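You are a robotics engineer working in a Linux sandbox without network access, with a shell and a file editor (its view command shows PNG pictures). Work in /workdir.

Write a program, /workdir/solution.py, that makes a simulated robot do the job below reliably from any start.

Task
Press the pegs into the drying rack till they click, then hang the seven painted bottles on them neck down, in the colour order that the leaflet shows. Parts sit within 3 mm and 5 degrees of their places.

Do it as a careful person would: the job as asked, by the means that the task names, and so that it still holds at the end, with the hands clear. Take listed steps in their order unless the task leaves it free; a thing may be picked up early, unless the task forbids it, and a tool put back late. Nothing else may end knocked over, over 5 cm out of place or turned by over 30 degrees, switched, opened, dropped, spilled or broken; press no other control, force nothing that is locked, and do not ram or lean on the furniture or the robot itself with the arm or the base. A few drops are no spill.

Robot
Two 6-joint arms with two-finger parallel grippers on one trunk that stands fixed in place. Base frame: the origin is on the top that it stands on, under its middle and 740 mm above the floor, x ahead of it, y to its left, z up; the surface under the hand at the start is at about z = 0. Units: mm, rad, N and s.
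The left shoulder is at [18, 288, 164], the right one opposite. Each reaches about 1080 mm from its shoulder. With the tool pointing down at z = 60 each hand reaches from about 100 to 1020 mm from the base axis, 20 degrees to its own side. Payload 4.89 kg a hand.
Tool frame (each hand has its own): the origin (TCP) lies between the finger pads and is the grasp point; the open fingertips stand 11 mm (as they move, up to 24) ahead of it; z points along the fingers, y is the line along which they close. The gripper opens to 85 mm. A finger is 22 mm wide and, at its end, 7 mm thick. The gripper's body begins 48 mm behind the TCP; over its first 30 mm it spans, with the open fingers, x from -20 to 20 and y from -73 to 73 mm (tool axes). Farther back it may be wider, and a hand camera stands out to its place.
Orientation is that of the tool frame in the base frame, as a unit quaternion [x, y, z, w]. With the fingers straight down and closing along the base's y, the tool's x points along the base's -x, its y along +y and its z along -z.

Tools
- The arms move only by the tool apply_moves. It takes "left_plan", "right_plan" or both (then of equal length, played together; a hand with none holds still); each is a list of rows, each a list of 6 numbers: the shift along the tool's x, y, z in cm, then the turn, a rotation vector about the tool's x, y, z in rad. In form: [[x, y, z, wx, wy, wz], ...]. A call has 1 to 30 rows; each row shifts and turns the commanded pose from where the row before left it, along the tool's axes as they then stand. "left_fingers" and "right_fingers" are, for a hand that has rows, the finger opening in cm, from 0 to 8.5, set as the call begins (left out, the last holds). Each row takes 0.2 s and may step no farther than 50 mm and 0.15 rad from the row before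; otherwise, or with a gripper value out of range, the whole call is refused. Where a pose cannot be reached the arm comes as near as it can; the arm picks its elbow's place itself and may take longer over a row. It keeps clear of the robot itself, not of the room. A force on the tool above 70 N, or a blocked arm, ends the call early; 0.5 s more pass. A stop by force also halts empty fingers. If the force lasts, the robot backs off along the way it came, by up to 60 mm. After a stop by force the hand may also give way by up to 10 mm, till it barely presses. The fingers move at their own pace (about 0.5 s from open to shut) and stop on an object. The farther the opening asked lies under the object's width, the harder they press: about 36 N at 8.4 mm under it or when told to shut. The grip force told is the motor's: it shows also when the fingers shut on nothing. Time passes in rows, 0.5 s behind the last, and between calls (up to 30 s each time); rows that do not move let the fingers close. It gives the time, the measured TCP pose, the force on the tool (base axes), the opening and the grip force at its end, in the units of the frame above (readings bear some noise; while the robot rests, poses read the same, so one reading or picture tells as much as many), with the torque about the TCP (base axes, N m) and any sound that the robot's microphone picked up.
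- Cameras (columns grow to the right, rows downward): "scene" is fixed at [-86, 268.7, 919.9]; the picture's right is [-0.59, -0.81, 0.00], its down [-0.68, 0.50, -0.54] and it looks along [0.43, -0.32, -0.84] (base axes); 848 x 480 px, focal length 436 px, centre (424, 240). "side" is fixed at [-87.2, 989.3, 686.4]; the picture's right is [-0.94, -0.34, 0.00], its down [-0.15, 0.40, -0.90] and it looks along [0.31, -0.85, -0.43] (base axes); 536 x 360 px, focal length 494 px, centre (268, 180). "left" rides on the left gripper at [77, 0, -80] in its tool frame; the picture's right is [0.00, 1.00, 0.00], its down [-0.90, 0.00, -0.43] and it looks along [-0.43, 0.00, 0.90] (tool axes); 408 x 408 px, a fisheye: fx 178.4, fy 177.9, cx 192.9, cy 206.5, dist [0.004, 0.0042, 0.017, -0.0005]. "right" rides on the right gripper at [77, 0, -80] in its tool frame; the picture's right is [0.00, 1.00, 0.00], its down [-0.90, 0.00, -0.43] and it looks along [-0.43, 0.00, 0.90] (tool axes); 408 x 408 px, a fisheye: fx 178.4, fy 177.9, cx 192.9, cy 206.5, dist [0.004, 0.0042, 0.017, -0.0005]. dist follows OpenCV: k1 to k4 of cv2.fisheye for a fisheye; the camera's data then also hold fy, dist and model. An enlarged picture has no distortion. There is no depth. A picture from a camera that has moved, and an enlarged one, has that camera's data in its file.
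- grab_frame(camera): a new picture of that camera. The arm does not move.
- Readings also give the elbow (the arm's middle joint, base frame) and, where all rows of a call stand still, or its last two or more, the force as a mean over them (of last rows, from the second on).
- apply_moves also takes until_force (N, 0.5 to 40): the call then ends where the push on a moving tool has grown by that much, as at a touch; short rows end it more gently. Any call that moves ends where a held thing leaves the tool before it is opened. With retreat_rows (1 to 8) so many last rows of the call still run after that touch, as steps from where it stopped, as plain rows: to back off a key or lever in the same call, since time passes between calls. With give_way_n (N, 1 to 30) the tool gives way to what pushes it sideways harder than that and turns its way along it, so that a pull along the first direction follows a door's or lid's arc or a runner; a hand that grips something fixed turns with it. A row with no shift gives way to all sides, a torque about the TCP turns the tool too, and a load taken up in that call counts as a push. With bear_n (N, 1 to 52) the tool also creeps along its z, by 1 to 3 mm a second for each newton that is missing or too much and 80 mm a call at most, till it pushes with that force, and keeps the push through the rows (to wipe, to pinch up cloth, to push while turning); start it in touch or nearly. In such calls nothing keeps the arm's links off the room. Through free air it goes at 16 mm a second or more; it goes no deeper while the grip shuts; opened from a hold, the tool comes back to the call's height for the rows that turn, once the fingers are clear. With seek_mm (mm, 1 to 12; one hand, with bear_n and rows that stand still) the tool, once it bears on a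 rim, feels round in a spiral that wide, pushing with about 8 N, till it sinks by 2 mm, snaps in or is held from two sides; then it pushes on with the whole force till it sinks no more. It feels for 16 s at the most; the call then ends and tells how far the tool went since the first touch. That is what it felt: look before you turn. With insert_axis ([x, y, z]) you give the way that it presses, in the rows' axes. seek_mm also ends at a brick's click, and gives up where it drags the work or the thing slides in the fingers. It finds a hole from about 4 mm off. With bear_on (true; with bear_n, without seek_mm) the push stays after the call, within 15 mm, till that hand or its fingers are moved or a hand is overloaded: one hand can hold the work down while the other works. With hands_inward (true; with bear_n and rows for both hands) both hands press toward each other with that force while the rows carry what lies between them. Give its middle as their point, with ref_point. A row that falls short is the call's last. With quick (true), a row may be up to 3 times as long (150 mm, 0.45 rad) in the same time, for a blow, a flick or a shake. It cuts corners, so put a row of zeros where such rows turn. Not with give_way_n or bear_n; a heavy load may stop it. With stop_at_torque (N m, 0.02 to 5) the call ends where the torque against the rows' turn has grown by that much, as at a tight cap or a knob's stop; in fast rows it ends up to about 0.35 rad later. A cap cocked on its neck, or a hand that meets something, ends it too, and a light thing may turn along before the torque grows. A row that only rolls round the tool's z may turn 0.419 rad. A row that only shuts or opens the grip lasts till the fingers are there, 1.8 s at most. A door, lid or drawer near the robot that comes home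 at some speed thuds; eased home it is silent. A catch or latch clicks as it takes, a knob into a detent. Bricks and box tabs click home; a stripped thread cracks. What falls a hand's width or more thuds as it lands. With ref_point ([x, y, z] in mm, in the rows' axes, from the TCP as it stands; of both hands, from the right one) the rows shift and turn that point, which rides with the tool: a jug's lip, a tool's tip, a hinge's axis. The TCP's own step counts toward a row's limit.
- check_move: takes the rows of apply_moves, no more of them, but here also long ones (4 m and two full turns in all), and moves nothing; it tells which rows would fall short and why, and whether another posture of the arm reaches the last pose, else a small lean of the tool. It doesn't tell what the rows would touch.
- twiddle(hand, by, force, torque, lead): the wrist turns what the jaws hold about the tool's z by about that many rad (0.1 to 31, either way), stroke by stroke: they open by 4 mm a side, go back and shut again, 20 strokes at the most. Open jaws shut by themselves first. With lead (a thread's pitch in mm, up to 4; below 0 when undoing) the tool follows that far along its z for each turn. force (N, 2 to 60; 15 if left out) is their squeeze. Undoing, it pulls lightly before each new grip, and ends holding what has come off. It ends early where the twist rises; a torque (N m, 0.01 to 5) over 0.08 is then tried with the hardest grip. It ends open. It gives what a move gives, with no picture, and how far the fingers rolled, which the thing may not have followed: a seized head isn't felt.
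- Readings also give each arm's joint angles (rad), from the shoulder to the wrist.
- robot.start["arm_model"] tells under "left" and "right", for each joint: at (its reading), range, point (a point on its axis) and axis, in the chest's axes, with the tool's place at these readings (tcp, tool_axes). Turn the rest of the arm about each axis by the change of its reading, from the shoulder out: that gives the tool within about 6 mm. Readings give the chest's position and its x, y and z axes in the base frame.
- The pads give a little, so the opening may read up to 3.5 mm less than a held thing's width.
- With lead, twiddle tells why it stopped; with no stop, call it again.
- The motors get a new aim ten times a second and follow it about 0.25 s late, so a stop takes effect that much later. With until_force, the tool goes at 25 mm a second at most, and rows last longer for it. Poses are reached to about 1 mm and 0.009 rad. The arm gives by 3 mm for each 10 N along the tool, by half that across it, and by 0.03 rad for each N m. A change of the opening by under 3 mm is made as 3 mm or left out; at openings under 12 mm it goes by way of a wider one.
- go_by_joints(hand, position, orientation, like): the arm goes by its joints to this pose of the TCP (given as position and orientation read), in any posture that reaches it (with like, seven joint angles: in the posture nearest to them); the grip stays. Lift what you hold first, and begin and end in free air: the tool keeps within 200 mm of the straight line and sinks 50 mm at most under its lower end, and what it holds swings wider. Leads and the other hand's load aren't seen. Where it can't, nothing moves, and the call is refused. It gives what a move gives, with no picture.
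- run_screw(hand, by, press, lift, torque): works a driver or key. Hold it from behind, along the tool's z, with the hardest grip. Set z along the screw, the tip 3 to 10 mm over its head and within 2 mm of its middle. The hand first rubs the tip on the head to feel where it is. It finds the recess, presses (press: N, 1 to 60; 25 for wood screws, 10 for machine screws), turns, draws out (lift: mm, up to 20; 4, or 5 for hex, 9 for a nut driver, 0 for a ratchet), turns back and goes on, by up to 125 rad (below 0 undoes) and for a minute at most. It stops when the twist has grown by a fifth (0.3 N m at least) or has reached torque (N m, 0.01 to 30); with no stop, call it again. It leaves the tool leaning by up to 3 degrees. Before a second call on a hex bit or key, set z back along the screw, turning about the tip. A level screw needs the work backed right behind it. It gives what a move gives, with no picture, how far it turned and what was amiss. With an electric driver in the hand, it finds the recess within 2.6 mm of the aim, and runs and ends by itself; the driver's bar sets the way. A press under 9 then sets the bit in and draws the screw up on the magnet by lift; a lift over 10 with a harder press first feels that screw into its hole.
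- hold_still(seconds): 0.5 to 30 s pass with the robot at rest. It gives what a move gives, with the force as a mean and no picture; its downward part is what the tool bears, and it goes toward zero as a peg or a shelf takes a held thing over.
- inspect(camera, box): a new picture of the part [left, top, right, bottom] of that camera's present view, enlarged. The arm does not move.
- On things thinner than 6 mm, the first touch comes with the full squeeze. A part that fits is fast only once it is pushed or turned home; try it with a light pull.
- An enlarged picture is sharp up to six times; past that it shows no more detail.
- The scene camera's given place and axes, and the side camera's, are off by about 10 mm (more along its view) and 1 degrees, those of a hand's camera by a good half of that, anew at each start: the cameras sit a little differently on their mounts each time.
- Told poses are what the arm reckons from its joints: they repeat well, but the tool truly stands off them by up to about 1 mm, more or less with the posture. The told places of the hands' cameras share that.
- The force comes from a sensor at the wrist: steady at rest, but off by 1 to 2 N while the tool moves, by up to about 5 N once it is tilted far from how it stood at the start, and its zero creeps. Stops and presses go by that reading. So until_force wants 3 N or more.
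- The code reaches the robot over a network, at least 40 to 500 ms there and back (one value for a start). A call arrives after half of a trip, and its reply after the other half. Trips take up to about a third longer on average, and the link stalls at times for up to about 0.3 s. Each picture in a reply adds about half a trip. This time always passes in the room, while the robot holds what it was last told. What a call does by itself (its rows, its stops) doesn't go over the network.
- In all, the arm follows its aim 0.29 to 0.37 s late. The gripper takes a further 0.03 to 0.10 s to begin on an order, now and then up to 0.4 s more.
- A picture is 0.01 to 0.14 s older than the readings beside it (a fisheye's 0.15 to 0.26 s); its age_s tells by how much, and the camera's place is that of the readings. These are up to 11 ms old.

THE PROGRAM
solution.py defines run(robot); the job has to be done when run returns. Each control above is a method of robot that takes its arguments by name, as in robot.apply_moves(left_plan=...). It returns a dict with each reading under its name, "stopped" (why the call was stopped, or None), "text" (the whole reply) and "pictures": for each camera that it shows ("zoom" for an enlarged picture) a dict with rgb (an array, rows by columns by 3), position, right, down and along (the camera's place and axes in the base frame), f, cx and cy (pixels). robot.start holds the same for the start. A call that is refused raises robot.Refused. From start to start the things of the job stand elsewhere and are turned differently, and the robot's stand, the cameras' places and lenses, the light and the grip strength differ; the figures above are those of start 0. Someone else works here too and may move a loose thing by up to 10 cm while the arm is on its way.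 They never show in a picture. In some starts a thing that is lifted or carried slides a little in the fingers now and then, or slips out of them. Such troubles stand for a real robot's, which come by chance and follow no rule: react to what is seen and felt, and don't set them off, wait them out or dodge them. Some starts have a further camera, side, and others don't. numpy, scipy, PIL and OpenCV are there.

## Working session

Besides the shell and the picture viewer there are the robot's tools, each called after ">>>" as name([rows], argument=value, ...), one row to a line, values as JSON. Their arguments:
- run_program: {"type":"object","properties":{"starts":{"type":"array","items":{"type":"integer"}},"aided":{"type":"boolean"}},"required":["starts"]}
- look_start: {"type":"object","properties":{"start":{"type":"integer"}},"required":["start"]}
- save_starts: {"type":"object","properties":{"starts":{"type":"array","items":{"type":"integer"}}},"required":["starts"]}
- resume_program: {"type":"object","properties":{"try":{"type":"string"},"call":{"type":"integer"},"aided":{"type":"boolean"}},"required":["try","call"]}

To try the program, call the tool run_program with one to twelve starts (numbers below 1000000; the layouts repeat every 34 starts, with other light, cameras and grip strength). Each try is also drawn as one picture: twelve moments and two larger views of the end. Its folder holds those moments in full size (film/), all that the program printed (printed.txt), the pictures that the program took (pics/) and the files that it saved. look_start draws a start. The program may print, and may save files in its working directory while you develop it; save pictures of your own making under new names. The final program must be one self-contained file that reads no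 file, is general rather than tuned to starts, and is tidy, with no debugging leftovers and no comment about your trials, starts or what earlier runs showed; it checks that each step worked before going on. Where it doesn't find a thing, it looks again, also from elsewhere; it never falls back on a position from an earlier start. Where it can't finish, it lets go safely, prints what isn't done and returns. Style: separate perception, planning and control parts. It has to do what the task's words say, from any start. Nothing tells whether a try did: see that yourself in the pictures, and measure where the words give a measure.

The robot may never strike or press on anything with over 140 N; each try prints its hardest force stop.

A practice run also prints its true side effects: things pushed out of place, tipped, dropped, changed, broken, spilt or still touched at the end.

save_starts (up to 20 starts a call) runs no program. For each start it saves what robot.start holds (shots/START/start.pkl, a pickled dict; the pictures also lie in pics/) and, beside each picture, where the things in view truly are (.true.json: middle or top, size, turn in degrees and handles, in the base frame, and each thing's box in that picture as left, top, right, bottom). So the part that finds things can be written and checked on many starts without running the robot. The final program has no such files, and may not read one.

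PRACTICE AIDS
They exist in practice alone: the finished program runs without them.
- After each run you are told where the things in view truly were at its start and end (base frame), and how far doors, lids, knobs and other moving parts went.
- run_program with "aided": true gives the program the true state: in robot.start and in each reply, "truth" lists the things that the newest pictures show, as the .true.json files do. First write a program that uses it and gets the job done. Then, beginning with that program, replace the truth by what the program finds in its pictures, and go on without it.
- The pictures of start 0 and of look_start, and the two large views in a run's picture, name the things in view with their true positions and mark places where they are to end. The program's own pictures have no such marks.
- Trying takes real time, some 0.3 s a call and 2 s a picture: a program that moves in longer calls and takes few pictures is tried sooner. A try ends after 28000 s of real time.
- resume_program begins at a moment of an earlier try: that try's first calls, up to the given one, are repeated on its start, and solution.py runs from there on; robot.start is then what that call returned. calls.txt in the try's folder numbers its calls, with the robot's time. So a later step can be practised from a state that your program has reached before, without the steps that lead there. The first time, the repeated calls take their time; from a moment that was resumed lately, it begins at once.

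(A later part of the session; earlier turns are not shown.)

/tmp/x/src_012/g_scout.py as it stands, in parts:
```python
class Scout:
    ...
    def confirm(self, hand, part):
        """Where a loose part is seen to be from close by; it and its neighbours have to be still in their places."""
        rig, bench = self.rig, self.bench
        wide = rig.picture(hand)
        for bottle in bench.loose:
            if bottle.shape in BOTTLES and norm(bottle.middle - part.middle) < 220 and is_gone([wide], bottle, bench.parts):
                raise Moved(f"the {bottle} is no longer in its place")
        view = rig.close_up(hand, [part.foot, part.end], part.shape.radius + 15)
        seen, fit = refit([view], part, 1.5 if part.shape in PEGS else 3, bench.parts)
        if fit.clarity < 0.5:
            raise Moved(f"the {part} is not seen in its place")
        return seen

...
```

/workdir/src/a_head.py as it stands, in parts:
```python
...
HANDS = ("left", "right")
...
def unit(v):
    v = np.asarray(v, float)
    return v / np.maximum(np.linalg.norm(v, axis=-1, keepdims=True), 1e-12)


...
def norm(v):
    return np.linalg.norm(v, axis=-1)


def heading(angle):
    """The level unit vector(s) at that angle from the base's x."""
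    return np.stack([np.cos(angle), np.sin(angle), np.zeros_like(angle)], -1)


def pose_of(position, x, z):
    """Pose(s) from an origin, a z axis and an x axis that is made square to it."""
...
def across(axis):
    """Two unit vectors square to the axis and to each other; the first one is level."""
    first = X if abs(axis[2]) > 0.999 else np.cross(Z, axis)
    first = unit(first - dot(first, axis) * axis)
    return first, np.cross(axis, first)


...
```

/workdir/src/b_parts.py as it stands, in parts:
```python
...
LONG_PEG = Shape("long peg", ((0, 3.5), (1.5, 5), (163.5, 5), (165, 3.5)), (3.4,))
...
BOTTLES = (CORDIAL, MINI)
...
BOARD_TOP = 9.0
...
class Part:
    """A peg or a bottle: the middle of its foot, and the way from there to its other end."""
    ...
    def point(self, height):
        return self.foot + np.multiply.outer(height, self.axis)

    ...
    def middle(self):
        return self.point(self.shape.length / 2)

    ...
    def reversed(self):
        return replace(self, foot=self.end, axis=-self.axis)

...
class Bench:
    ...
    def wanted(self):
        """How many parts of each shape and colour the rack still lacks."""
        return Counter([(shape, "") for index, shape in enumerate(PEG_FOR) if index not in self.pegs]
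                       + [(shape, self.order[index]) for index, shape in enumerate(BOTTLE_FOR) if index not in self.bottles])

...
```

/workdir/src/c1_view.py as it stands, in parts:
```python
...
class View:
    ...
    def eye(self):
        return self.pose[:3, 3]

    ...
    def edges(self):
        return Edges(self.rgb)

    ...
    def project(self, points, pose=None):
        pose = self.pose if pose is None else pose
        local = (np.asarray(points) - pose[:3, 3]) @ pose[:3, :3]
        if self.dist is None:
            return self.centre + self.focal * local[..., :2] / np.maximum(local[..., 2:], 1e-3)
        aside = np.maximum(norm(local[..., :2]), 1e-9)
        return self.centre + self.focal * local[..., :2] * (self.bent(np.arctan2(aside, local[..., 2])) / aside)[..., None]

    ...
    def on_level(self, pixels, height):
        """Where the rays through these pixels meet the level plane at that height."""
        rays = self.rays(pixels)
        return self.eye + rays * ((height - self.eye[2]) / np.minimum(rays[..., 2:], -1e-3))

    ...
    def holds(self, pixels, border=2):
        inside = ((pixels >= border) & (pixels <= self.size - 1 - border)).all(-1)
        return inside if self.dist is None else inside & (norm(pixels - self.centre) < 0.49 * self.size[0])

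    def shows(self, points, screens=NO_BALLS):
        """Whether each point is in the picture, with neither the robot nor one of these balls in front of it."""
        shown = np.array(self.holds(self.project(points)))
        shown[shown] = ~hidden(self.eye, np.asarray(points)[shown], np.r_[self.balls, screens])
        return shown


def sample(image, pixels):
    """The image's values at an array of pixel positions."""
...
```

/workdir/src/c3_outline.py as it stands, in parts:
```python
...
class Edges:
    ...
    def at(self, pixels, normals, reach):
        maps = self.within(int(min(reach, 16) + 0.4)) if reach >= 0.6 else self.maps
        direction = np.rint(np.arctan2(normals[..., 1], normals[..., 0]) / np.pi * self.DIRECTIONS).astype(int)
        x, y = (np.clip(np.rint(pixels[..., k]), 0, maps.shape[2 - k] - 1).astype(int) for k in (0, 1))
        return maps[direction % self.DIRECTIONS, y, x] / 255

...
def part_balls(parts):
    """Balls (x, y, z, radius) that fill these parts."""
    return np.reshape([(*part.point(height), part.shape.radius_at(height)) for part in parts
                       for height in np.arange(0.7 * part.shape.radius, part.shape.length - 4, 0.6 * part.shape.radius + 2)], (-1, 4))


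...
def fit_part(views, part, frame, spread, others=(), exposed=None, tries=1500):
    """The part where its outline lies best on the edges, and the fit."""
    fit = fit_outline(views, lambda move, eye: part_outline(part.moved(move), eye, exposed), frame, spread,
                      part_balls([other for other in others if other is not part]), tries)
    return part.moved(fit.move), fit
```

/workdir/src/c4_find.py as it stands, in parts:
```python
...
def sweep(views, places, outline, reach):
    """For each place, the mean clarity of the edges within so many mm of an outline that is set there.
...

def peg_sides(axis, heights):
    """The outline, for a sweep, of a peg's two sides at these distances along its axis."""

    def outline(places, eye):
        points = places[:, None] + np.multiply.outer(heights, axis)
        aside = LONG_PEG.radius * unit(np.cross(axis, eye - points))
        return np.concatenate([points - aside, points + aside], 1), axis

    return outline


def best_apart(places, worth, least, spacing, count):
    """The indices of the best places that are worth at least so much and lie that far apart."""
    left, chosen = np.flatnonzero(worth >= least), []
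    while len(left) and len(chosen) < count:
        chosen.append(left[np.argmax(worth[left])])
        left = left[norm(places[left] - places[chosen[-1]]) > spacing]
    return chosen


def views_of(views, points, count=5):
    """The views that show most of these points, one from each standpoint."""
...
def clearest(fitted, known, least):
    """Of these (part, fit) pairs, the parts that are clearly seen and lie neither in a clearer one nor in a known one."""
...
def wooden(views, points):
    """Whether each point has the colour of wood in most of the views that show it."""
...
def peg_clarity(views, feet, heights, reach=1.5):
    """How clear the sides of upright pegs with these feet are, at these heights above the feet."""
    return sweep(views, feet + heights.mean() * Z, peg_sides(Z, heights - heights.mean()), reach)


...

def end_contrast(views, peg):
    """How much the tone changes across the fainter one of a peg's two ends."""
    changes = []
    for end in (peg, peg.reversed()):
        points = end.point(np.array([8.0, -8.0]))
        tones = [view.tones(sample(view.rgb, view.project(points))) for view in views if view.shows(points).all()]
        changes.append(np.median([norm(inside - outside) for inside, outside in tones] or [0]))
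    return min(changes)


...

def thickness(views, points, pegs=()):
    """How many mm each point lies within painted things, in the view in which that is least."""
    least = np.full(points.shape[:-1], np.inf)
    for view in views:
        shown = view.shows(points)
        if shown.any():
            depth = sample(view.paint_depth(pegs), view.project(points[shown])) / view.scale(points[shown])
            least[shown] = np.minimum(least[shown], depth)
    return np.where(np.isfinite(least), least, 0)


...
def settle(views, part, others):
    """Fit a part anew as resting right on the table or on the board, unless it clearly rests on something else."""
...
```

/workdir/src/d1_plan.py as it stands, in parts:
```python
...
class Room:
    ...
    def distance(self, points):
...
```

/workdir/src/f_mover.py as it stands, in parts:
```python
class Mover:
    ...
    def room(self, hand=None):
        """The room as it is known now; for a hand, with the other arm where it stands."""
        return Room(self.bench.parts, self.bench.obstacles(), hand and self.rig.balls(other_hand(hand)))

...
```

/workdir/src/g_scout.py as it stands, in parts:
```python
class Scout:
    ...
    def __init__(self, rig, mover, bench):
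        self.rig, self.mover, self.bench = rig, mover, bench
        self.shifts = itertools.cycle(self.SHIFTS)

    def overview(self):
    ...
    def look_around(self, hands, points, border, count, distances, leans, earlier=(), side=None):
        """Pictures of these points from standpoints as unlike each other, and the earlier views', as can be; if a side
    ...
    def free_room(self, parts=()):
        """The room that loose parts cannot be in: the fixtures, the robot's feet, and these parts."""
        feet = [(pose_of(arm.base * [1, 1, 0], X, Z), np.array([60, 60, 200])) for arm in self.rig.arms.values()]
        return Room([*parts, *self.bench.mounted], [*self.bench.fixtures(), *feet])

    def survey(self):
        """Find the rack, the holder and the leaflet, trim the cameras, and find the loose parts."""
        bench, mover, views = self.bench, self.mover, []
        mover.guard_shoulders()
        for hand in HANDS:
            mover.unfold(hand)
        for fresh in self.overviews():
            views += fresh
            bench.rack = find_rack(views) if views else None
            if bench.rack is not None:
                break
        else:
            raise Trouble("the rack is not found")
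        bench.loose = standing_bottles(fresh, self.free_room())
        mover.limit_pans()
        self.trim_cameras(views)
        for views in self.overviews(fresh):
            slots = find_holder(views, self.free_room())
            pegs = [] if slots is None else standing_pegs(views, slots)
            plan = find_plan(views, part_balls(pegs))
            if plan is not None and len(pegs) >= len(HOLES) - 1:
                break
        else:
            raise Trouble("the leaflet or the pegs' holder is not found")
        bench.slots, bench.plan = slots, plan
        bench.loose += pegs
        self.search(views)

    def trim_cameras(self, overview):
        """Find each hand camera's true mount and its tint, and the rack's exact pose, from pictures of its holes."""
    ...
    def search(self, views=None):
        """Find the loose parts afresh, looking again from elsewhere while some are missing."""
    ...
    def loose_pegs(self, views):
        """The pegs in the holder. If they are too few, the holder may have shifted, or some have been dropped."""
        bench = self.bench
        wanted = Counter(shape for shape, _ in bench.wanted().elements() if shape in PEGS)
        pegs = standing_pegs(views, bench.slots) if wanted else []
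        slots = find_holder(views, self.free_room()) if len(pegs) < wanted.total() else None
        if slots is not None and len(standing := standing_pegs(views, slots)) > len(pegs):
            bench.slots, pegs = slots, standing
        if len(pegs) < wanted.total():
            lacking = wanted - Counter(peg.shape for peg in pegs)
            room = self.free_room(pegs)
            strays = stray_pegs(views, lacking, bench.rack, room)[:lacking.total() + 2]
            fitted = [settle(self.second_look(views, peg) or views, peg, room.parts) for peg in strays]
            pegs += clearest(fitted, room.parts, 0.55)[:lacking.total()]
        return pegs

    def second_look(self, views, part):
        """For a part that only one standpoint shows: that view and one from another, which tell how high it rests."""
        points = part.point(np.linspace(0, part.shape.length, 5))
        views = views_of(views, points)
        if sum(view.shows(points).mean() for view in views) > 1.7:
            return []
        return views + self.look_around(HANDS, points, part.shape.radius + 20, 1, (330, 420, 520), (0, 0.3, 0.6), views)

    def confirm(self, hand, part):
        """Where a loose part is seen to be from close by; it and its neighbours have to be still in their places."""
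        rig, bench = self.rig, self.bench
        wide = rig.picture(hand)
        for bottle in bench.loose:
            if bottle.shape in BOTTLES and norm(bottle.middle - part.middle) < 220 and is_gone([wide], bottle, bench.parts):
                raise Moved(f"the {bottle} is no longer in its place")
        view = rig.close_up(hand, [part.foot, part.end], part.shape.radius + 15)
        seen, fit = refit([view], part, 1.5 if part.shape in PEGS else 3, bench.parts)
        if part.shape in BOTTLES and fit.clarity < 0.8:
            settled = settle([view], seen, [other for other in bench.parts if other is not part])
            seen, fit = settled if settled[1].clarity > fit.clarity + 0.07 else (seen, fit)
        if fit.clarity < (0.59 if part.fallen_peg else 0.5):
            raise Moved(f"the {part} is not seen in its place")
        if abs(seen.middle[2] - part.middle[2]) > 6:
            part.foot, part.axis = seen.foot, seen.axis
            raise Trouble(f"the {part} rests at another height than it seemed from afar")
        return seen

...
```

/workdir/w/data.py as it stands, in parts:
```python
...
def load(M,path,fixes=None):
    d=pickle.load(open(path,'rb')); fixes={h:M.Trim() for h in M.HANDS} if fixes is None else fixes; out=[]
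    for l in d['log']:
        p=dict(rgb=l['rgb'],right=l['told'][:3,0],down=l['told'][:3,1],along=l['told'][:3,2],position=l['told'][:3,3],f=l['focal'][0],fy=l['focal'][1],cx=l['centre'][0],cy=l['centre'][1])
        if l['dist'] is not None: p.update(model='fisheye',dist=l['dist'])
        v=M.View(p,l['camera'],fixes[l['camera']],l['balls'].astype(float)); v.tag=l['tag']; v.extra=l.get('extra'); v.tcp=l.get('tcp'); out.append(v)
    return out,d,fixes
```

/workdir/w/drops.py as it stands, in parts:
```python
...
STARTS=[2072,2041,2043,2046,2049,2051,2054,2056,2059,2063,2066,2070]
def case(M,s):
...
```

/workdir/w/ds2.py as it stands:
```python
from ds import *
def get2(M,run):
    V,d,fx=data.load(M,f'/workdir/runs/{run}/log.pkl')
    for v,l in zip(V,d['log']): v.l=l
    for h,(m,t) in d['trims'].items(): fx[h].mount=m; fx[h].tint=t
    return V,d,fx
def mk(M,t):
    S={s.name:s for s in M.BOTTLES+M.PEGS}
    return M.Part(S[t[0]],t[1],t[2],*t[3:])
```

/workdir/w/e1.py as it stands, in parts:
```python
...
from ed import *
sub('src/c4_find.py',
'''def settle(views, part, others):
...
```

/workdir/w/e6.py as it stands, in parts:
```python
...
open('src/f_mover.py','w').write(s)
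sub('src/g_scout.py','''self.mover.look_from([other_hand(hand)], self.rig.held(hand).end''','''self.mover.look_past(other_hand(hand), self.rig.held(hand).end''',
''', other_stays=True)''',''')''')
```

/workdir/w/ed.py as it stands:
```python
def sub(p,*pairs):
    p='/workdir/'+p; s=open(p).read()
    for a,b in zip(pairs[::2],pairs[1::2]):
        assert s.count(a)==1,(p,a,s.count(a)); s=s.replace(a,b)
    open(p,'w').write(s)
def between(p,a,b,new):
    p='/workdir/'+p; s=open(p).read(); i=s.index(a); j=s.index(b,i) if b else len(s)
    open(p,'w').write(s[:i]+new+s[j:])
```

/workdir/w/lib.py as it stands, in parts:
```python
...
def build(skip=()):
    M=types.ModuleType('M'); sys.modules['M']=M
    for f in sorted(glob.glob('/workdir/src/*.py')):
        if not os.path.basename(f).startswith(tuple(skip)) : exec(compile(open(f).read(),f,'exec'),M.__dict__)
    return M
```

```bash
cd /workdir/w; cat > rods.py <<'EOF'
def bars(view):
    """Two rays along each bar in the view that is as wide as a peg and shows both its sides."""
    scale = view.scale(view.on_level(view.centre, BOARD_TOP))
    pixels = np.stack(np.meshgrid(*[np.arange(0, size, 2.0) for size in view.size]), -1).reshape(-1, 2)
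    ways, worth = heading(np.arange(24) * np.pi / 24)[:, :2], []
    for way in ways:
        normal, along = way[::-1] * [1, -1], pixels + scale * np.linspace(-21, 21, 6)[:, None, None] * way
        sides = [view.edges.at(along + side * scale * LONG_PEG.radius * normal, normal, max(scale, 1)) for side in (-1, 1)]
        worth.append(np.mean(sides, 1).min(0))
    worth = np.array(worth)
    return [view.rays(pixels[i] + np.outer((-15, 15), ways[worth[:, i].argmax()]))
            for i in best_apart(pixels, worth.max(0), 0.5, 30 * scale, 30)]


def side_clarity(views, middles, axes, spots, reach):
    """For pegs with these middles and axes, how clear the fainter side is at so many mm from the middle."""
    points = middles[:, None] + spots[:, None] * axes[:, None]
    total, weight = np.zeros((2,) + points.shape[:2])
    for view in views:
        aside, scale = LONG_PEG.radius * unit(np.cross(axes, view.eye - middles))[:, None], view.scale(middles.mean(0))
        ahead = (view.project(middles + axes) - view.project(middles))[:, None]
        pixels = view.project([points - aside, points + aside])
        counts = view.holds(pixels).all(0) * np.clip(4 * norm(ahead) / scale - 0.6, 0, 1)
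        total += counts * view.edges.at(pixels, ahead[..., ::-1] * [1, -1], reach * scale).min(0)
        weight += counts
    return total / (weight + 0.3)


def lines_behind(eye, rays, count):
    """Points and axes of lines that the eye sees along these two rays: a third each level, upright and at any slope."""
    random, kind = np.random.default_rng(0), np.arange(count) % 3
    sight, along = unit(rays.sum(0)), unit(rays[1] - rays[0])
    heights = random.uniform(2, np.where(kind == 0, 55, 150))
    slopes = np.choose(kind, [np.arctan2(-along[2], sight[2]), np.arctan2(sight[2], along[2]), random.uniform(0, np.pi, count)])
    return eye + np.outer((heights - eye[2]) / sight[2], sight), np.outer(np.cos(slopes), along) + np.outer(np.sin(slopes), sight)


def peg_along(views, shape, points, axes):
    """How well the sides of a peg near one of these lines show and stop at its ends, and the peg for which they do best."""
    random, half, sight = np.random.default_rng(0), shape.length / 2, unit(points[0] - points[1])
    spots = np.r_[np.linspace(3 - half, half - 3, 14), np.outer((-1, 1), half + np.array([5, 10, 16])).ravel()]
    middles = points + random.uniform(-0.8, 0.8, (len(points), 1)) * half * axes
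    for reach in (3.5, 2.5, 1.8, 1.3, 1.0, 0.8):
        clarity, lowest = side_clarity(views, middles, axes, spots, reach), middles[:, 2] - np.abs(axes[:, 2]) * half
        worth = clarity[:, :14].mean(1) - 0.4 * clarity[:, 14:].mean(1) - 0.0012 * lowest - 0.05 * np.maximum(-lowest, 0)
        best = np.argsort(-worth)[:25]
        peg = Part(shape, middles[best[0]] - half * axes[best[0]], axes[best[0]])
        shift, turn, slides = random.normal(size=(3, 12, len(best), 3)) * reach * (np.arange(12) > 0)[:, None, None]
        middles = (middles[best] + 0.4 * shift + 3 * slides[..., :1] * axes[best] + 1.2 * slides[..., 1:2] * sight).reshape(-1, 3)
        axes = unit(axes[best] + 0.008 * turn + 0.02 * slides[..., 2:] * sight).reshape(-1, 3)
    return worth.max(), peg


def strays(views, earlier, shapes, room, log=None):
    found, screens = [], part_balls(room.parts) + [0, 0, 0, 2]
    for view in views:
        for rays in bars(view):
            points, axes = lines_behind(view.eye, rays, 1500)
            spot = points[None, points[:, 2].argmin()]
            if view.shows(spot, screens)[0] and wooden([view], spot)[0]:
                olds = [side_clarity([v], points[:600], axes[:600], np.linspace(-21, 21, 6), 2).mean(1) * 1.3 for v in views_of(earlier, points[:40])]
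                old = np.sort(olds, 0)[-2].max() if len(olds) > 1 else -1
                if old > 0.62: continue
                near = views_of(views, points[:40])
                w, peg = max([peg_along(near, shape, points, axes) for shape in shapes], key=lambda pair: pair[0])
                pts = peg.point(np.linspace(0.1, 0.9, 7) * peg.shape.length)
                tones = np.concatenate([v.tones(sample(v.rgb, v.project(pts[v.shows(pts)]))) for v in near]+[np.zeros((0,3))])
                found.append(dict(w=w, old=old, peg=peg, wood=wooden(near, pts).mean(), dist=room.distance(pts).mean(), seen=sum(v.shows(pts).mean() for v in near),
                    tone=np.median(tones,0) if len(tones) else np.zeros(3),
                    before=side_clarity(views_of(earlier, pts), peg.middle[None], peg.axis[None], np.linspace(-50, 50, 9), 2).mean()))
    return found
EOF
cat > q58.py <<'EOF'
from drops import *
import sys
M=build(); exec(open('rods.py').read(),M.__dict__)
for s in map(int,sys.argv[1:]):
    c=case(M,s); res=[]
    for views in c['sets']+[c['rackviews']]:
        f=M.strays(views,c['before'],{p.shape for p in c['strays']},c['room'])
        for x in f: p=x.pop('peg'); x.update(name=p.shape.name,foot=p.foot,axis=p.axis,middle=p.middle)
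        res.append(f)
    pickle.dump((res,[(p.shape.name,p.middle,p.t['tilt']) for p in c['strays']]),open(f'st{s}.pkl','wb'))
EOF
export OMP_NUM_THREADS=1 OPENBLAS_NUM_THREADS=1; time (timeout 570 python q58.py 2072 2041 2043 2046 2049 2051 > o1.txt 2>&1 & timeout 570 python q58.py 2054 2056 2059 2063 2066 2070 > o2.txt 2>&1; wait); cat o1.txt o2.txt; ls st2*.pkl
cat > q59.py <<'EOF'
from drops import *
n=np.linalg.norm
D={s:pickle.load(open(f'st{s}.pkl','rb')) for s in STARTS}
T={'short peg':[],'long peg':[]}
for s,(res,tr) in D.items():
    for f in res:
        for x in f:
            x['hit']=[i for i,(nm,m,t) in enumerate(tr) if n(m-x['middle'])<12 and nm==x['name']]
            x['near']=[i for i,(nm,m,t) in enumerate(tr) if n((m-x['middle'])[:2])<55]
            if x['hit']: T[x['name']].append([x['w'],x['old'],x['before'],x['wood'],x['dist'],x['seen'],x['tone'][1],x['tone'][0]-x['tone'][1],x['tone'][1]-x['tone'][2]])
for k,v in T.items(): print(k,len(v)); print(np.percentile(v,[2,10,50,90,98],axis=0))
G=[[x['w'],x['old'],x['before'],x['wood'],x['dist'],x['seen'],x['tone'][1],x['tone'][0]-x['tone'][1],x['tone'][1]-x['tone'][2]] for res,tr in D.values() for f in res for x in f if not x['near'] and x['w']>0.45]
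print('ghost',len(G)); print(np.percentile(G,[2,10,25,50,75,90,98],axis=0))
EOF
python q59.py
```

```text
st2041.pkl
st2043.pkl
st2046.pkl
st2049.pkl
st2051.pkl
st2054.pkl
st2056.pkl
st2059.pkl
st2063.pkl
st2066.pkl
st2070.pkl
st2072.pkl
short peg 806
[[ 0.37  0.02  0.02  0.86  1.22  1.57  4.65  0.13  0.23]
 [ 0.44  0.11  0.02  1.    3.76  2.    4.87  0.14  0.25]
 [ 0.6   0.25  0.07  1.    8.4   2.71  5.14  0.17  0.29]
 [ 0.72  0.4   0.15  1.   15.93  3.57  5.27  0.21  0.34]
 [ 0.76  0.48  0.24  1.   59.2   4.    5.33  0.24  0.37]]
long peg 172
[[ 0.36  0.1   0.03  0.86  4.56  1.69  3.92  0.21  0.14]
 [ 0.41  0.18  0.06  1.    7.12  2.    4.02  0.23  0.16]
 [ 0.65  0.29  0.14  1.   18.07  2.86  4.45  0.27  0.21]
 [ 0.75  0.39  0.19  1.   24.39  3.41  4.59  0.32  0.32]
 [ 0.77  0.45  0.21  1.   63.56  4.    4.62  0.36  0.37]]
ghost 1109
[[  0.45  -1.     0.     0.29 -23.39   1.     4.04   0.07   0.13]
 [  0.46  -1.     0.     1.    -1.05   1.     4.15   0.12   0.2 ]
 [  0.48  -1.     0.07   1.     8.22   1.     4.28   0.18   0.28]
 [  0.53  -1.     0.16   1.    35.8    1.     4.63   0.21   0.33]
 [  0.62   0.36   0.41   1.    58.83   2.     4.83   0.27   0.37]
 [  0.71   0.51   0.61   1.    72.56   3.     5.02   0.3    0.41]
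 [  0.76   0.6    0.73   1.    91.32   3.12   5.15   0.36   0.47]]
real	6m19.090s
user	11m9.403s
sys	0m1.229s
```

```bash
cd /workdir/w; cat >> q59.py <<'EOF'
def ev(name,score,show=False):
    ranks=[]; top=[]
    for s,(res,tr) in D.items():
        R={i:[] for i in range(len(tr))}
        for k,f in enumerate(res[:3]):
            f=sorted([x for x in f if x['wood']>0.7 and x['dist']>0 and score(x)>0.2],key=lambda x:-score(x)); ghosts=[]; got={}
            for x in f:
                if x['near']:
                    for i in x['near']: got.setdefault(i,(len(ghosts),bool(x['hit']),round(score(x),2)))
                elif not any(n(g['middle']-x['middle'])<60 for g in ghosts): ghosts.append(x)
            for i in R: R[i].append(got.get(i))
            top.append(score(ghosts[0]) if ghosts else 0)
            if show and ghosts and score(ghosts[0])>0.42: g=ghosts[0]; print('      ghost',s,k,g['name'],g['middle'].round(),g['axis'],{a:round(float(g[a]),2) for a in ('w','old','before','seen')},g['tone'])
        for i,r in R.items():
            if tr[i][1][2]>0:
                ranks+= [x[0] if x else 99 for x in r]
                if show and not all(x and x[0]==0 for x in r): print(s,tr[i],r)
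    ranks=np.array(ranks); print(name,'rank0',(ranks==0).mean().round(2),'rank<3',(ranks<3).mean().round(2),'any of 3 <3',(ranks.reshape(-1,3)<3).any(1).mean().round(2),'top ghost',np.percentile(top,[50,90]))
col=lambda x:(x['tone'][1]>4.5) if x['name'][0]=='s' else (x['tone'][1]<4.75)
ev('w-b',lambda x:x['w']-x['before'])
ev('w-b-seen',lambda x:x['w']-x['before']-0.3*(x['seen']<1.5))
ev('w-b-seen-col',lambda x:(x['w']-x['before']-0.3*(x['seen']<1.5))*col(x))
ev('w-old',lambda x:(x['w']-max(x['before'],(x['old'] if x['old']>=0 else 0.5)-0.2)-0.25*(x['seen']<1.5))*col(x),True)
EOF
python q59.py | tail -n +21 | sed 's/np.float64//g;s/array//g'
```

```text
w-b rank0 0.27 rank<3 0.58 any of 3 <3 0.84 top ghost [0.61 0.72]
w-b-seen rank0 0.64 rank<3 0.84 any of 3 <3 0.96 top ghost [0.44 0.58]
w-b-seen-col rank0 0.67 rank<3 0.87 any of 3 <3 0.96 top ghost [0.42 0.56]
      ghost 2072 0 short peg [  30. -208.  115.] [-0.51 -0.51 -0.69] {'w': 0.45, 'old': 0.16, 'before': 0.0, 'seen': 2.86} [5.05 4.87 4.58]
      ghost 2072 1 short peg [527. 290.  66.] [ 0.26 -0.59 -0.77] {'w': 0.76, 'old': -1.0, 'before': 0.29, 'seen': 1.71} [4.81 4.7  4.56]
2072 ('short peg', ([374., 318.,  25.]), 72) [(0, True, (0.48)), (1, True, (0.36)), (0, True, (0.55))]
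2072 ('short peg', ([267., 346.,  33.]), 90) [(0, False, (0.55)), (1, False, (0.4)), (0, True, (0.73))]
2072 ('short peg', ([405.,  54.,  14.]), 90) [(3, True, (0.28)), (1, True, (0.42)), (0, True, (0.43))]
      ghost 2041 0 short peg [477. -11.  61.] [ 0.36 -0.56 -0.74] {'w': 0.7, 'old': 0.28, 'before': 0.12, 'seen': 2.71} [4.81 4.58 4.25]
2041 ('short peg', ([366., 170.,  10.]), 86) [(1, True, (0.51)), (0, True, (0.58)), (0, True, (0.51))]
2041 ('short peg', ([462., 153.,  11.]), 85) [(1, True, (0.55)), (0, True, (0.53)), (0, True, (0.4))]
2041 ('long peg', ([413., 114.,  92.]), 0) [(1, True, (0.49)), None, (0, True, (0.56))]
2043 ('long peg', ([455., 128., 127.]), 0) [(0, False, (0.35)), (1, True, (0.2)), (0, True, (0.32))]
2046 ('short peg', ([436., -76.,  77.]), 0) [(1, True, (0.37)), None, (0, True, (0.37))]
2046 ('short peg', ([ 565., -181.,    5.]), 90) [(1, True, (0.37)), (0, True, (0.39)), (0, True, (0.35))]
2049 ('short peg', ([340., 140.,  68.]), 0) [(0, True, (0.49)), (0, True, (0.4)), (3, False, (0.26))]
2049 ('long peg', ([468., 186.,   5.]), 90) [None, (0, True, (0.58)), (0, True, (0.6))]
      ghost 2051 1 short peg [  79. -710.   59.] [-0.3  -0.63 -0.71] {'w': 0.62, 'old': 0.3, 'before': 0.08, 'seen': 1.57} [5.25 5.16 4.87]
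2054 ('long peg', ([ 354., -415.,   14.]), 90) [None, (0, False, (0.33)), (0, False, (0.38))]
2059 ('short peg', ([357., 171.,  68.]), 1) [(0, True, (0.44)), (1, False, (0.24)), (0, False, (0.48))]
2063 ('short peg', ([ 460., -113.,    5.]), 90) [(2, True, (0.31)), (0, True, (0.48)), (0, True, (0.52))]
2063 ('short peg', ([ -43., -266.,    5.]), 90) [None, None, None]
2063 ('short peg', ([ 390., -416.,   77.]), 1) [None, None, None]
      ghost 2066 0 short peg [ 211. -338.  102.] [-0.1  -0.2  -0.97] {'w': 0.61, 'old': 0.25, 'before': 0.13, 'seen': 2.0} [5.07 4.88 4.61]
      ghost 2066 2 short peg [335. 421.  76.] [ 0.03  0.2  -0.98] {'w': 0.43, 'old': 0.18, 'before': 0.0, 'seen': 2.0} [4.86 4.63 4.3 ]
2066 ('long peg', ([ 356., -164.,   14.]), 90) [(3, True, (0.29)), (0, False, (0.3)), (1, True, (0.39))]
2066 ('long peg', ([ 456., -173.,   49.]), 90) [(1, True, (0.41)), (0, True, (0.36)), (0, True, (0.44))]
      ghost 2070 1 short peg [ 401. -487.  120.] [ 0.02 -0.39 -0.92] {'w': 0.57, 'old': 0.22, 'before': 0.07, 'seen': 3.0} [5.21 5.01 4.71]
2070 ('long peg', ([ 328., -336.,   33.]), 104) [(7, False, (0.29)), (2, True, (0.39)), (0, False, (0.43))]
w-old rank0 0.79 rank<3 0.9 any of 3 <3 0.96 top ghost [0.3  0.47]
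```

```bash
cd /workdir/w; sed -i "s/^ev(.*//" q59.py; cat > q60.py <<'EOF'
from q59 import *
O=lambda x,d=0.5:(x['old'] if x['old']>=0 else d)
ev('all',lambda x:(x['w']-max(x['before'],O(x)-0.2)-0.25*(x['seen']<1.5))*col(x))
ev('old only',lambda x:(x['w']-O(x)+0.2-0.25*(x['seen']<1.5))*col(x))
ev('old only, no seen',lambda x:(x['w']-O(x,0.6)+0.2)*col(x))
ev('avg',lambda x:(x['w']-0.5*x['before']-0.5*O(x,0.6)+0.1-0.2*(x['seen']<1.5))*col(x))
ev('avg no seen',lambda x:(x['w']-0.5*x['before']-0.5*O(x,0.7)+0.1)*col(x))
ev('avg2',lambda x:(x['w']-0.7*x['before']-0.7*O(x,0.6)+0.2-0.2*(x['seen']<1.5))*col(x))
ev('avg2 nocol',lambda x:(x['w']-0.7*x['before']-0.7*O(x,0.6)+0.2-0.2*(x['seen']<1.5)))
sc=lambda x:(x['w']-0.7*x['before']-0.7*O(x,0.6)+0.2-0.2*(x['seen']<1.5))*col(x)*(x['wood']>0.7)*(x['dist']>0)
for s,(res,tr) in D.items():
    f=sorted(res[3],key=lambda x:-sc(x))
    print(s,[next((f"{sc(x):.2f}/{x['seen']:.1f}"+'?'*(not x['hit']) for x in f if i in x['near']),'-') for i in range(len(tr))],'ghosts',[f"{sc(x):.2f}/{x['seen']:.1f} {x['middle'].round()}" for x in f if not x['near']][:2])
EOF
python q60.py | tail -n +21 | sed 's/np.float64//g;s/array//g'
```

```text
all rank0 0.79 rank<3 0.9 any of 3 <3 0.96 top ghost [0.3  0.47]
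old only rank0 0.75 rank<3 0.88 any of 3 <3 0.96 top ghost [0.42 0.58]
old only, no seen rank0 0.7 rank<3 0.87 any of 3 <3 0.96 top ghost [0.46 0.64]
avg rank0 0.79 rank<3 0.92 any of 3 <3 0.96 top ghost [0.36 0.52]
avg no seen rank0 0.73 rank<3 0.88 any of 3 <3 0.96 top ghost [0.45 0.53]
avg2 rank0 0.81 rank<3 0.91 any of 3 <3 0.96 top ghost [0.4  0.54]
avg2 nocol rank0 0.82 rank<3 0.91 any of 3 <3 0.96 top ghost [0.42 0.56]
2072 ['0.68/2.4', '0.50/3.0', '0.77/3.0', '-'] ghosts ['0.57/2.0 [544. 307.  37.]', '0.52/2.0 [544. 308.  38.]']
2041 ['0.78/1.9', '0.54/1.9', '0.56/1.6', '0.49/1.6?'] ghosts ['0.20/1.7 [107. 241.  61.]', '0.17/2.6 [325. 471.  80.]']
2043 ['-', '-'] ghosts ['0.10/2.0 [287. 619.  58.]', '0.04/1.3 [288. 260.  32.]']
2046 ['0.61/2.0', '0.78/2.7', '-', '-'] ghosts ['0.37/2.7 [232. 357.  75.]', '0.34/2.6 [393. 138.  87.]']
2049 ['0.31/3.0', '0.00/3.0?', '0.53/2.7?', '0.53/3.0?'] ghosts ['0.30/1.0 [608. -31.  28.]', '0.30/2.1 [279. 518.  51.]']
2051 ['0.70/2.9', '0.31/1.3', '0.31/1.3', '-'] ghosts ['0.57/2.0 [523. 208.  49.]', '0.45/1.9 [536. 207.  36.]']
2054 ['0.46/3.0', '0.35/2.4', '0.56/2.3', '-'] ghosts ['0.43/2.0 [261.  10.  54.]', '0.32/2.3 [237. -13.  62.]']
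2056 ['-', '-0.00/1.3?', '-', '-'] ghosts ['0.50/1.6 [541. 190.  36.]', '0.48/1.7 [544. 201.  35.]']
2059 ['0.36/2.0?', '0.38/2.9', '0.24/1.0?', '-'] ghosts ['0.29/2.0 [264. 517.  41.]', '0.18/3.0 [205. 349.  28.]']
2063 ['0.14/1.0', '0.38/1.9', '0.00/1.0', '-'] ghosts ['0.32/1.0 [ -23. -696.   30.]', '0.31/1.6 [333. -24.  66.]']
2066 ['0.75/3.0', '0.75/3.0', '-', '-'] ghosts ['0.33/1.0 [ 480. -120.   49.]', '0.28/2.0 [ 84. 183.  50.]']
2070 ['0.67/2.0', '0.48/2.7', '-', '-'] ghosts ['0.39/1.0 [487. -94.  55.]', '0.37/1.6 [ 246. -203.   17.]']
```

```bash
cd /workdir; python - <<'EOF'
import sys; sys.path.insert(0,'w')
from ed import *
between('src/c4_find.py','def peg_sides(axis, heights):','def best_apart','')
sub('src/c4_find.py','''    return sweep(views, feet + heights.mean() * Z, peg_sides(Z, heights - heights.mean()), reach)
''','''
    def sides(places, eye):
        points = places[:, None] + np.multiply.outer(heights - heights.mean(), Z)
        aside = LONG_PEG.radius * unit(np.cross(Z, eye - points))
        return np.concatenate([points - aside, points + aside], 1), Z

    return sweep(views, feet + heights.mean() * Z, sides, reach)
''')
between('src/c4_find.py','def end_contrast(views, peg):','def thickness(','''def bars(view):
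    """Two rays along each wooden bar in the view that is as wide as a peg and shows both its sides."""
    scale = view.scale(view.on_level(view.centre, BOARD_TOP))
    pixels = np.stack(np.meshgrid(*[np.arange(0, size, 2.0) for size in view.size]), -1).reshape(-1, 2)
    ways, worth = heading(np.arange(24) * np.pi / 24)[:, :2], []
    for way in ways:
        normal, along = way[::-1] * [1, -1], pixels + scale * np.linspace(-21, 21, 6)[:, None, None] * way
        sides = [view.edges.at(along + side * scale * LONG_PEG.radius * normal, normal, max(scale, 1)) for side in (-1, 1)]
        worth.append(np.mean(sides, 1).min(0))
    worth = np.array(worth)
    return [view.rays(pixels[i] + np.outer((-15, 15), ways[worth[:, i].argmax()]))
            for i in best_apart(pixels, worth.max(0), 0.5, 30 * scale, 30) if wooden([view], view.on_level(pixels[[i]], 0))[0]]


def lines_behind(eye, rays, count):
    """Points and axes of lines that the eye sees along these two rays: a third each level, upright and at any slope."""
    random, kind = np.random.default_rng(0), np.arange(count) % 3
    sight, along = unit(rays.sum(0)), unit(rays[1] - rays[0])
    heights = random.uniform(2, np.where(kind == 0, 55, 150))
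    slopes = np.choose(kind, [np.arctan2(-along[2], sight[2]), np.arctan2(sight[2], along[2]), random.uniform(0, np.pi, count)])
    return eye + np.outer((heights - eye[2]) / sight[2], sight), np.outer(np.cos(slopes), along) + np.outer(np.sin(slopes), sight)


def side_clarity(views, middles, axes, spots, reach):
    """For pegs with these middles and axes, how clear the fainter side is at so many mm from the middle."""
    points = middles[:, None] + spots[:, None] * axes[:, None]
    total, weight = np.zeros((2,) + points.shape[:2])
    for view in views:
        aside, scale = LONG_PEG.radius * unit(np.cross(axes, view.eye - middles))[:, None], view.scale(middles.mean(0))
        ahead = (view.project(middles + axes) - view.project(middles))[:, None]
        pixels = view.project([points - aside, points + aside])
        counts = view.holds(pixels).all(0) * np.clip(4 * norm(ahead) / scale - 0.6, 0, 1)
        total += counts * view.edges.at(pixels, ahead[..., ::-1] * [1, -1], reach * scale).min(0)
        weight += counts
    return total / (weight + 0.3)


def shared_clarity(views, points, axes):
    """How clearly at least two of these views show a bar on one of these lines; a middling value if they cannot tell."""
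    each = [side_clarity([view], points, axes, np.linspace(-21, 21, 6), 2).mean(1) for view in views_of(views, points[:40])]
    return np.sort(each, 0)[-2].max() if len(each) > 1 else 0.45


def peg_along(views, shape, points, axes):
    """The peg near one of these lines whose sides show best and stop at its ends, and how well they do."""
    random, half, sight = np.random.default_rng(0), shape.length / 2, unit(points[0] - points[1])
    spots = np.r_[np.linspace(3 - half, half - 3, 14), np.outer((-1, 1), half + np.array([5, 10, 16])).ravel()]
    middles = points + random.uniform(-0.8, 0.8, (len(points), 1)) * half * axes
    for reach in (3.5, 2.5, 1.8, 1.3, 1.0, 0.8):
        clarity, lowest = side_clarity(views, middles, axes, spots, reach), middles[:, 2] - np.abs(axes[:, 2]) * half
        worth = clarity[:, :14].mean(1) - 0.4 * clarity[:, 14:].mean(1) - 0.0012 * lowest - 0.05 * np.maximum(-lowest, 0)
        best = np.argsort(-worth)[:25]
        middles, axes = middles[best], axes[best]
        peg = Part(shape, middles[0] - half * axes[0], axes[0])
        shift, turn, slides = random.normal(size=(3, 12, len(best), 3)) * reach * (np.arange(12) > 0)[:, None, None]
        middles = (middles + 0.4 * shift + 3 * slides[..., :1] * axes + 1.2 * slides[..., 1:2] * sight).reshape(-1, 3)
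        axes = unit(axes + 0.008 * turn + 0.02 * slides[..., 2:] * sight).reshape(-1, 3)
    return peg if peg.axis[2] > 0 else peg.reversed(), worth.max()


def stray_pegs(views, earlier, shapes, room):
    """What may be pegs of these shapes that lie, lean or stand about, each with its worth, the likeliest first. Edges and
    grain look much like pegs, so what the earlier views show too is worth less."""
    found, screens = [], part_balls(room.parts) + [0, 0, 0, 2]
    for view, rays in [(view, rays) for view in views for rays in bars(view)]:
        points, axes = lines_behind(view.eye, rays, 1500)
        if not view.shows(points[None, points[:, 2].argmin()], screens)[0]:
            continue
        near, old = views_of(views, points[:40]), shared_clarity(earlier, points[:600], axes[:600])
        for peg, worth in [peg_along(near, shape, points, axes) for shape in shapes if old < 0.48]:
            along = peg.point(np.linspace(0.1, 0.9, 7) * peg.shape.length)
            before = side_clarity(views_of(earlier, along), peg.middle[None], peg.axis[None], np.linspace(-50, 50, 9), 2).mean()
            lone = sum(one.shows(along).mean() for one in near) < 1.5
            if wooden(near, along).mean() > 0.7 and room.distance(along).mean() > 0:
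                found.append((peg, worth - 0.9 * old - 0.7 * before - 0.2 * lone))
    kept = []
    for peg, worth in sorted(found, key=lambda pair: -pair[1]):
        if worth > 0.05 and all(norm((peg.middle - other.middle)[:2]) > 45 for other, _ in kept):
            kept.append((peg, worth))
    return kept


''')
sub('src/g_scout.py','''        self.shifts = itertools.cycle(self.SHIFTS)
''','''        self.shifts, self.first_views = itertools.cycle(self.SHIFTS), []
''','''        bench.loose += pegs
        self.search(views)
''','''        bench.loose += pegs
        self.search(views)
        self.first_views = views
''','''        if len(pegs) < wanted.total():
            lacking = wanted - Counter(peg.shape for peg in pegs)
            room = self.free_room(pegs)
            strays = stray_pegs(views, lacking, bench.rack, room)[:lacking.total() + 2]
            fitted = [settle(self.second_look(views, peg) or views, peg, room.parts) for peg in strays]
            pegs += clearest(fitted, room.parts, 0.55)[:lacking.total()]
        return pegs
''','''        lacking = wanted - Counter(peg.shape for peg in pegs)
        return pegs + (self.dropped_pegs(views, lacking, self.free_room(pegs)) if len(pegs) < wanted.total() else [])

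    def dropped_pegs(self, views, lacking, room):
        """The lacking pegs, as far as they are found. What looks like one in these views is looked at from near by."""
        found, screens = [], room.parts + [part for part in self.bench.loose if part.shape in BOTTLES]
        for lead, _ in stray_pegs(views, self.first_views, lacking, room)[:lacking.total() + 2]:
            close = self.look_around(HANDS, [lead.foot, lead.end], 50, 3, (300, 380, 480), (0, 0.2, 0.4))
            for peg, worth in stray_pegs(close, self.first_views, lacking, room):
                frame = pose_of(peg.middle, across(peg.axis)[0], peg.axis)
                peg, fit = fit_part(close, peg, frame, [1, 1, 5, 0.015, 0.015, 0], screens)
                if worth > 0.12 and fit.seen > 1.2:
                    found.append((peg, fit))
            if len(clearest(found, room.parts, 0.62)) >= lacking.total():
                break
        return clearest(found, room.parts, 0.5)[:lacking.total()]
''','''        if fit.clarity < (0.59 if part.fallen_peg else 0.5):''','''        if fit.clarity < 0.5:''')
EOF
grep -n "peg_sides\|end_contrast" src/*.py
cd w; cat > q61.py <<'EOF'
from drops import *
import sys
M=build()
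for s in map(int,sys.argv[1:]):
    c=case(M,s); t=time.time(); out=[]
    for k,views in enumerate([c['sets'][1],c['rackviews']]):
        f=M.stray_pegs(views,c['before'],M.Counter(p.shape for p in c['strays']),c['room']); row=[]
        for peg,w in f[:6]:
            near=M.views_of(views,peg.point(np.linspace(0,peg.shape.length,5)))
            p2,fit=M.fit_part(near,peg,M.pose_of(peg.middle,M.across(peg.axis)[0],peg.axis),[1,1,5,0.015,0.015,0],c['room'].parts+c['bottles'])
            e=min(M.norm(p2.middle-q.middle) for q in c['strays'])
            row.append(f'{w:.2f} c{fit.clarity:.2f}/{fit.seen:.1f} '+(f'e{e:.0f}' if e<50 else 'GHOST'))
        print(s,k,round(time.time()-t),' | '.join(row),flush=True)
EOF
export OMP_NUM_THREADS=1 OPENBLAS_NUM_THREADS=1; (timeout 570 python q61.py 2072 2041 2043 2046 2049 2051 > o1.txt 2>&1 & timeout 570 python q61.py 2054 2056 2059 2063 2066 2070 > o2.txt 2>&1; wait); cat o1.txt o2.txt
```

```text
2072 0 16 0.59 c0.82/1.8 e2 | 0.38 c0.73/1.3 e25 | 0.29 c0.71/2.1 e4 | 0.24 c0.54/0.9 GHOST | 0.21 c0.48/1.4 GHOST | 0.17 c0.62/1.6 GHOST
2072 1 19 0.57 c0.82/3.0 e2 | 0.49 c0.71/2.4 e3 | 0.37 c0.81/1.9 GHOST | 0.30 c0.68/2.1 e4 | 0.17 c0.52/3.0 GHOST | 0.06 c0.34/2.0 GHOST
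2041 0 19 0.63 c0.80/1.9 e1 | 0.55 c0.76/1.8 e1 | 0.42 c0.75/1.6 e3 | 0.35 c0.64/2.0 e13 | 0.12 c0.25/3.0 GHOST | 0.05 c0.33/1.0 GHOST
2041 1 22 0.58 c0.65/2.2 e7 | 0.37 c0.41/1.6 GHOST | 0.36 c0.71/1.3 e7 | 0.35 c0.60/1.8 e4 | 0.27 c0.92/0.6 e28 | 0.14 c0.35/2.0 GHOST
2043 0 14 0.56 c0.82/1.9 e2 | 0.21 c0.48/2.7 GHOST | 0.21 c0.40/2.0 GHOST | 0.20 c0.38/2.0 GHOST | 0.15 c0.51/3.0 GHOST | 0.11 c0.42/2.5 GHOST
2043 1 16 
2046 0 14 0.63 c0.86/2.0 e2 | 0.53 c0.82/2.0 e2 | 0.26 c0.63/3.0 e6 | 0.16 c0.41/2.0 GHOST | 0.11 c0.37/1.8 GHOST | 0.09 c0.52/3.0 e4
2046 1 17 0.58 c0.77/2.6 e5 | 0.41 c0.72/1.7 e11 | 0.19 c0.27/2.2 GHOST | 0.17 c0.33/2.7 GHOST | 0.15 c0.34/2.6 GHOST | 0.12 c0.23/1.1 GHOST
2049 0 19 0.50 c0.87/2.0 e8 | 0.46 c0.82/2.0 e11 | 0.39 c0.26/2.0 e6 | 0.19 c0.30/1.5 GHOST | 0.18 c0.62/1.3 e14 | 0.13 c0.52/1.3 GHOST
2049 1 23 0.34 c0.79/3.0 e16 | 0.33 c0.82/2.7 e16 | 0.18 c0.70/2.9 e5 | 0.12 c0.33/2.0 GHOST | 0.10 c0.56/0.8 GHOST
2051 0 16 0.74 c0.87/2.0 e2 | 0.47 c0.55/2.4 e25 | 0.41 c0.46/2.8 e10 | 0.36 c0.51/1.0 GHOST | 0.21 c0.33/3.3 GHOST | 0.14 c0.53/3.6 GHOST
2051 1 18 0.52 c0.40/1.7 GHOST | 0.50 c0.76/2.6 e2 | 0.37 c0.82/1.8 GHOST | 0.34 c0.28/1.9 GHOST | 0.20 c0.59/0.9 GHOST | 0.11 c0.54/1.4 e5
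2054 0 26 0.42 c0.76/3.0 e1 | 0.35 c0.66/3.2 e4 | 0.27 c0.68/2.2 e17 | 0.22 c0.57/3.3 e3 | 0.20 c0.47/2.7 GHOST | 0.19 c0.39/2.0 GHOST
2054 1 29 0.36 c0.63/2.2 e2 | 0.27 c0.67/2.7 e1 | 0.23 c0.37/2.0 GHOST | 0.19 c0.61/0.8 GHOST | 0.15 c0.49/2.5 e3 | 0.06 c0.27/2.6 GHOST
2056 0 20 0.46 c0.80/2.3 e2 | 0.33 c0.71/2.9 e2 | 0.29 c0.56/3.0 e40 | 0.22 c0.57/2.0 e5 | 0.20 c0.62/2.0 GHOST | 0.11 c0.12/2.0 GHOST
2056 1 24 0.40 c0.55/1.3 GHOST | 0.39 c0.56/1.9 GHOST | 0.26 c0.43/3.0 GHOST | 0.21 c0.63/1.0 GHOST | 0.20 c0.63/2.7 GHOST | 0.15 c0.72/1.0 GHOST
2059 0 14 0.49 c0.82/1.8 e2 | 0.37 c0.67/2.0 e17 | 0.26 c0.62/1.8 e7 | 0.21 c0.31/3.0 GHOST | 0.15 c0.47/2.0 e17 | 0.11 c0.61/2.0 GHOST
2059 1 16 0.18 c0.57/2.4 e2 | 0.16 c0.24/2.6 GHOST | 0.09 c0.41/2.0 GHOST
2063 0 18 0.33 c0.67/3.4 e2 | 0.28 c0.76/3.0 e4 | 0.15 c0.37/3.5 GHOST | 0.15 c0.46/1.8 GHOST | 0.15 c0.46/1.5 GHOST | 0.13 c0.37/3.0 GHOST
2063 1 20 0.21 c0.76/1.0 GHOST | 0.18 c0.65/1.5 e3 | 0.12 c0.65/0.8 GHOST | 0.12 c0.59/1.8 GHOST | 0.11 c0.37/1.2 GHOST
2066 0 21 0.66 c0.85/2.0 e3 | 0.54 c0.77/2.0 e3 | 0.34 c0.69/3.0 e16 | 0.16 c0.60/2.5 e3 | 0.12 c0.73/1.0 GHOST | 0.11 c0.30/2.0 GHOST
2066 1 25 0.55 c0.81/3.0 e0 | 0.48 c0.69/3.0 e1 | 0.15 c0.78/1.0 GHOST | 0.13 c0.56/1.0 GHOST | 0.12 c0.53/2.5 GHOST | 0.09 c0.32/1.8 GHOST
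2070 0 24 0.52 c0.69/2.4 e4 | 0.40 c0.78/2.8 e4 | 0.39 c0.73/2.7 e2 | 0.37 c0.23/3.1 GHOST | 0.36 c0.38/2.0 GHOST | 0.32 c0.68/2.8 e23
2070 1 28 0.47 c0.68/2.0 e3 | 0.28 c0.60/2.7 e3 | 0.22 c0.44/1.9 GHOST | 0.21 c0.67/1.0 GHOST | 0.20 c0.83/1.0 GHOST | 0.17 c0.46/1.4 GHOST
```

```bash
cd /workdir; ls; wc -l src/*.py solution.py; cmp solution.py w/solution_022.py && echo same; cat w/mk.sh; ls runs | tail -20
```

```text
pics
runs
shots
solution.py
src
start0
w
    86 src/a_head.py
   156 src/b_parts.py
   115 src/c1_view.py
    87 src/c2_rack.py
   198 src/c3_outline.py
   360 src/c4_find.py
   342 src/d1_plan.py
   244 src/d2_grips.py
    42 src/d3_choice.py
   197 src/e_control.py
   128 src/f_mover.py
   239 src/g_scout.py
   213 src/h_handler.py
   161 src/j_job.py
  2513 solution.py
  5081 total
same
#!/bin/sh
cd /workdir; cat src/*.py "$@" > solution.py
022_start2071
022_start2072
022_start2073
023_start2062
023_start2064
023_start2065
023_start2072
024_start2064
025_start2041
025_start2043
025_start2046
025_start2049
025_start2051
025_start2054
025_start2056
025_start2059
025_start2063
025_start2066
025_start2070
025_start2072
```

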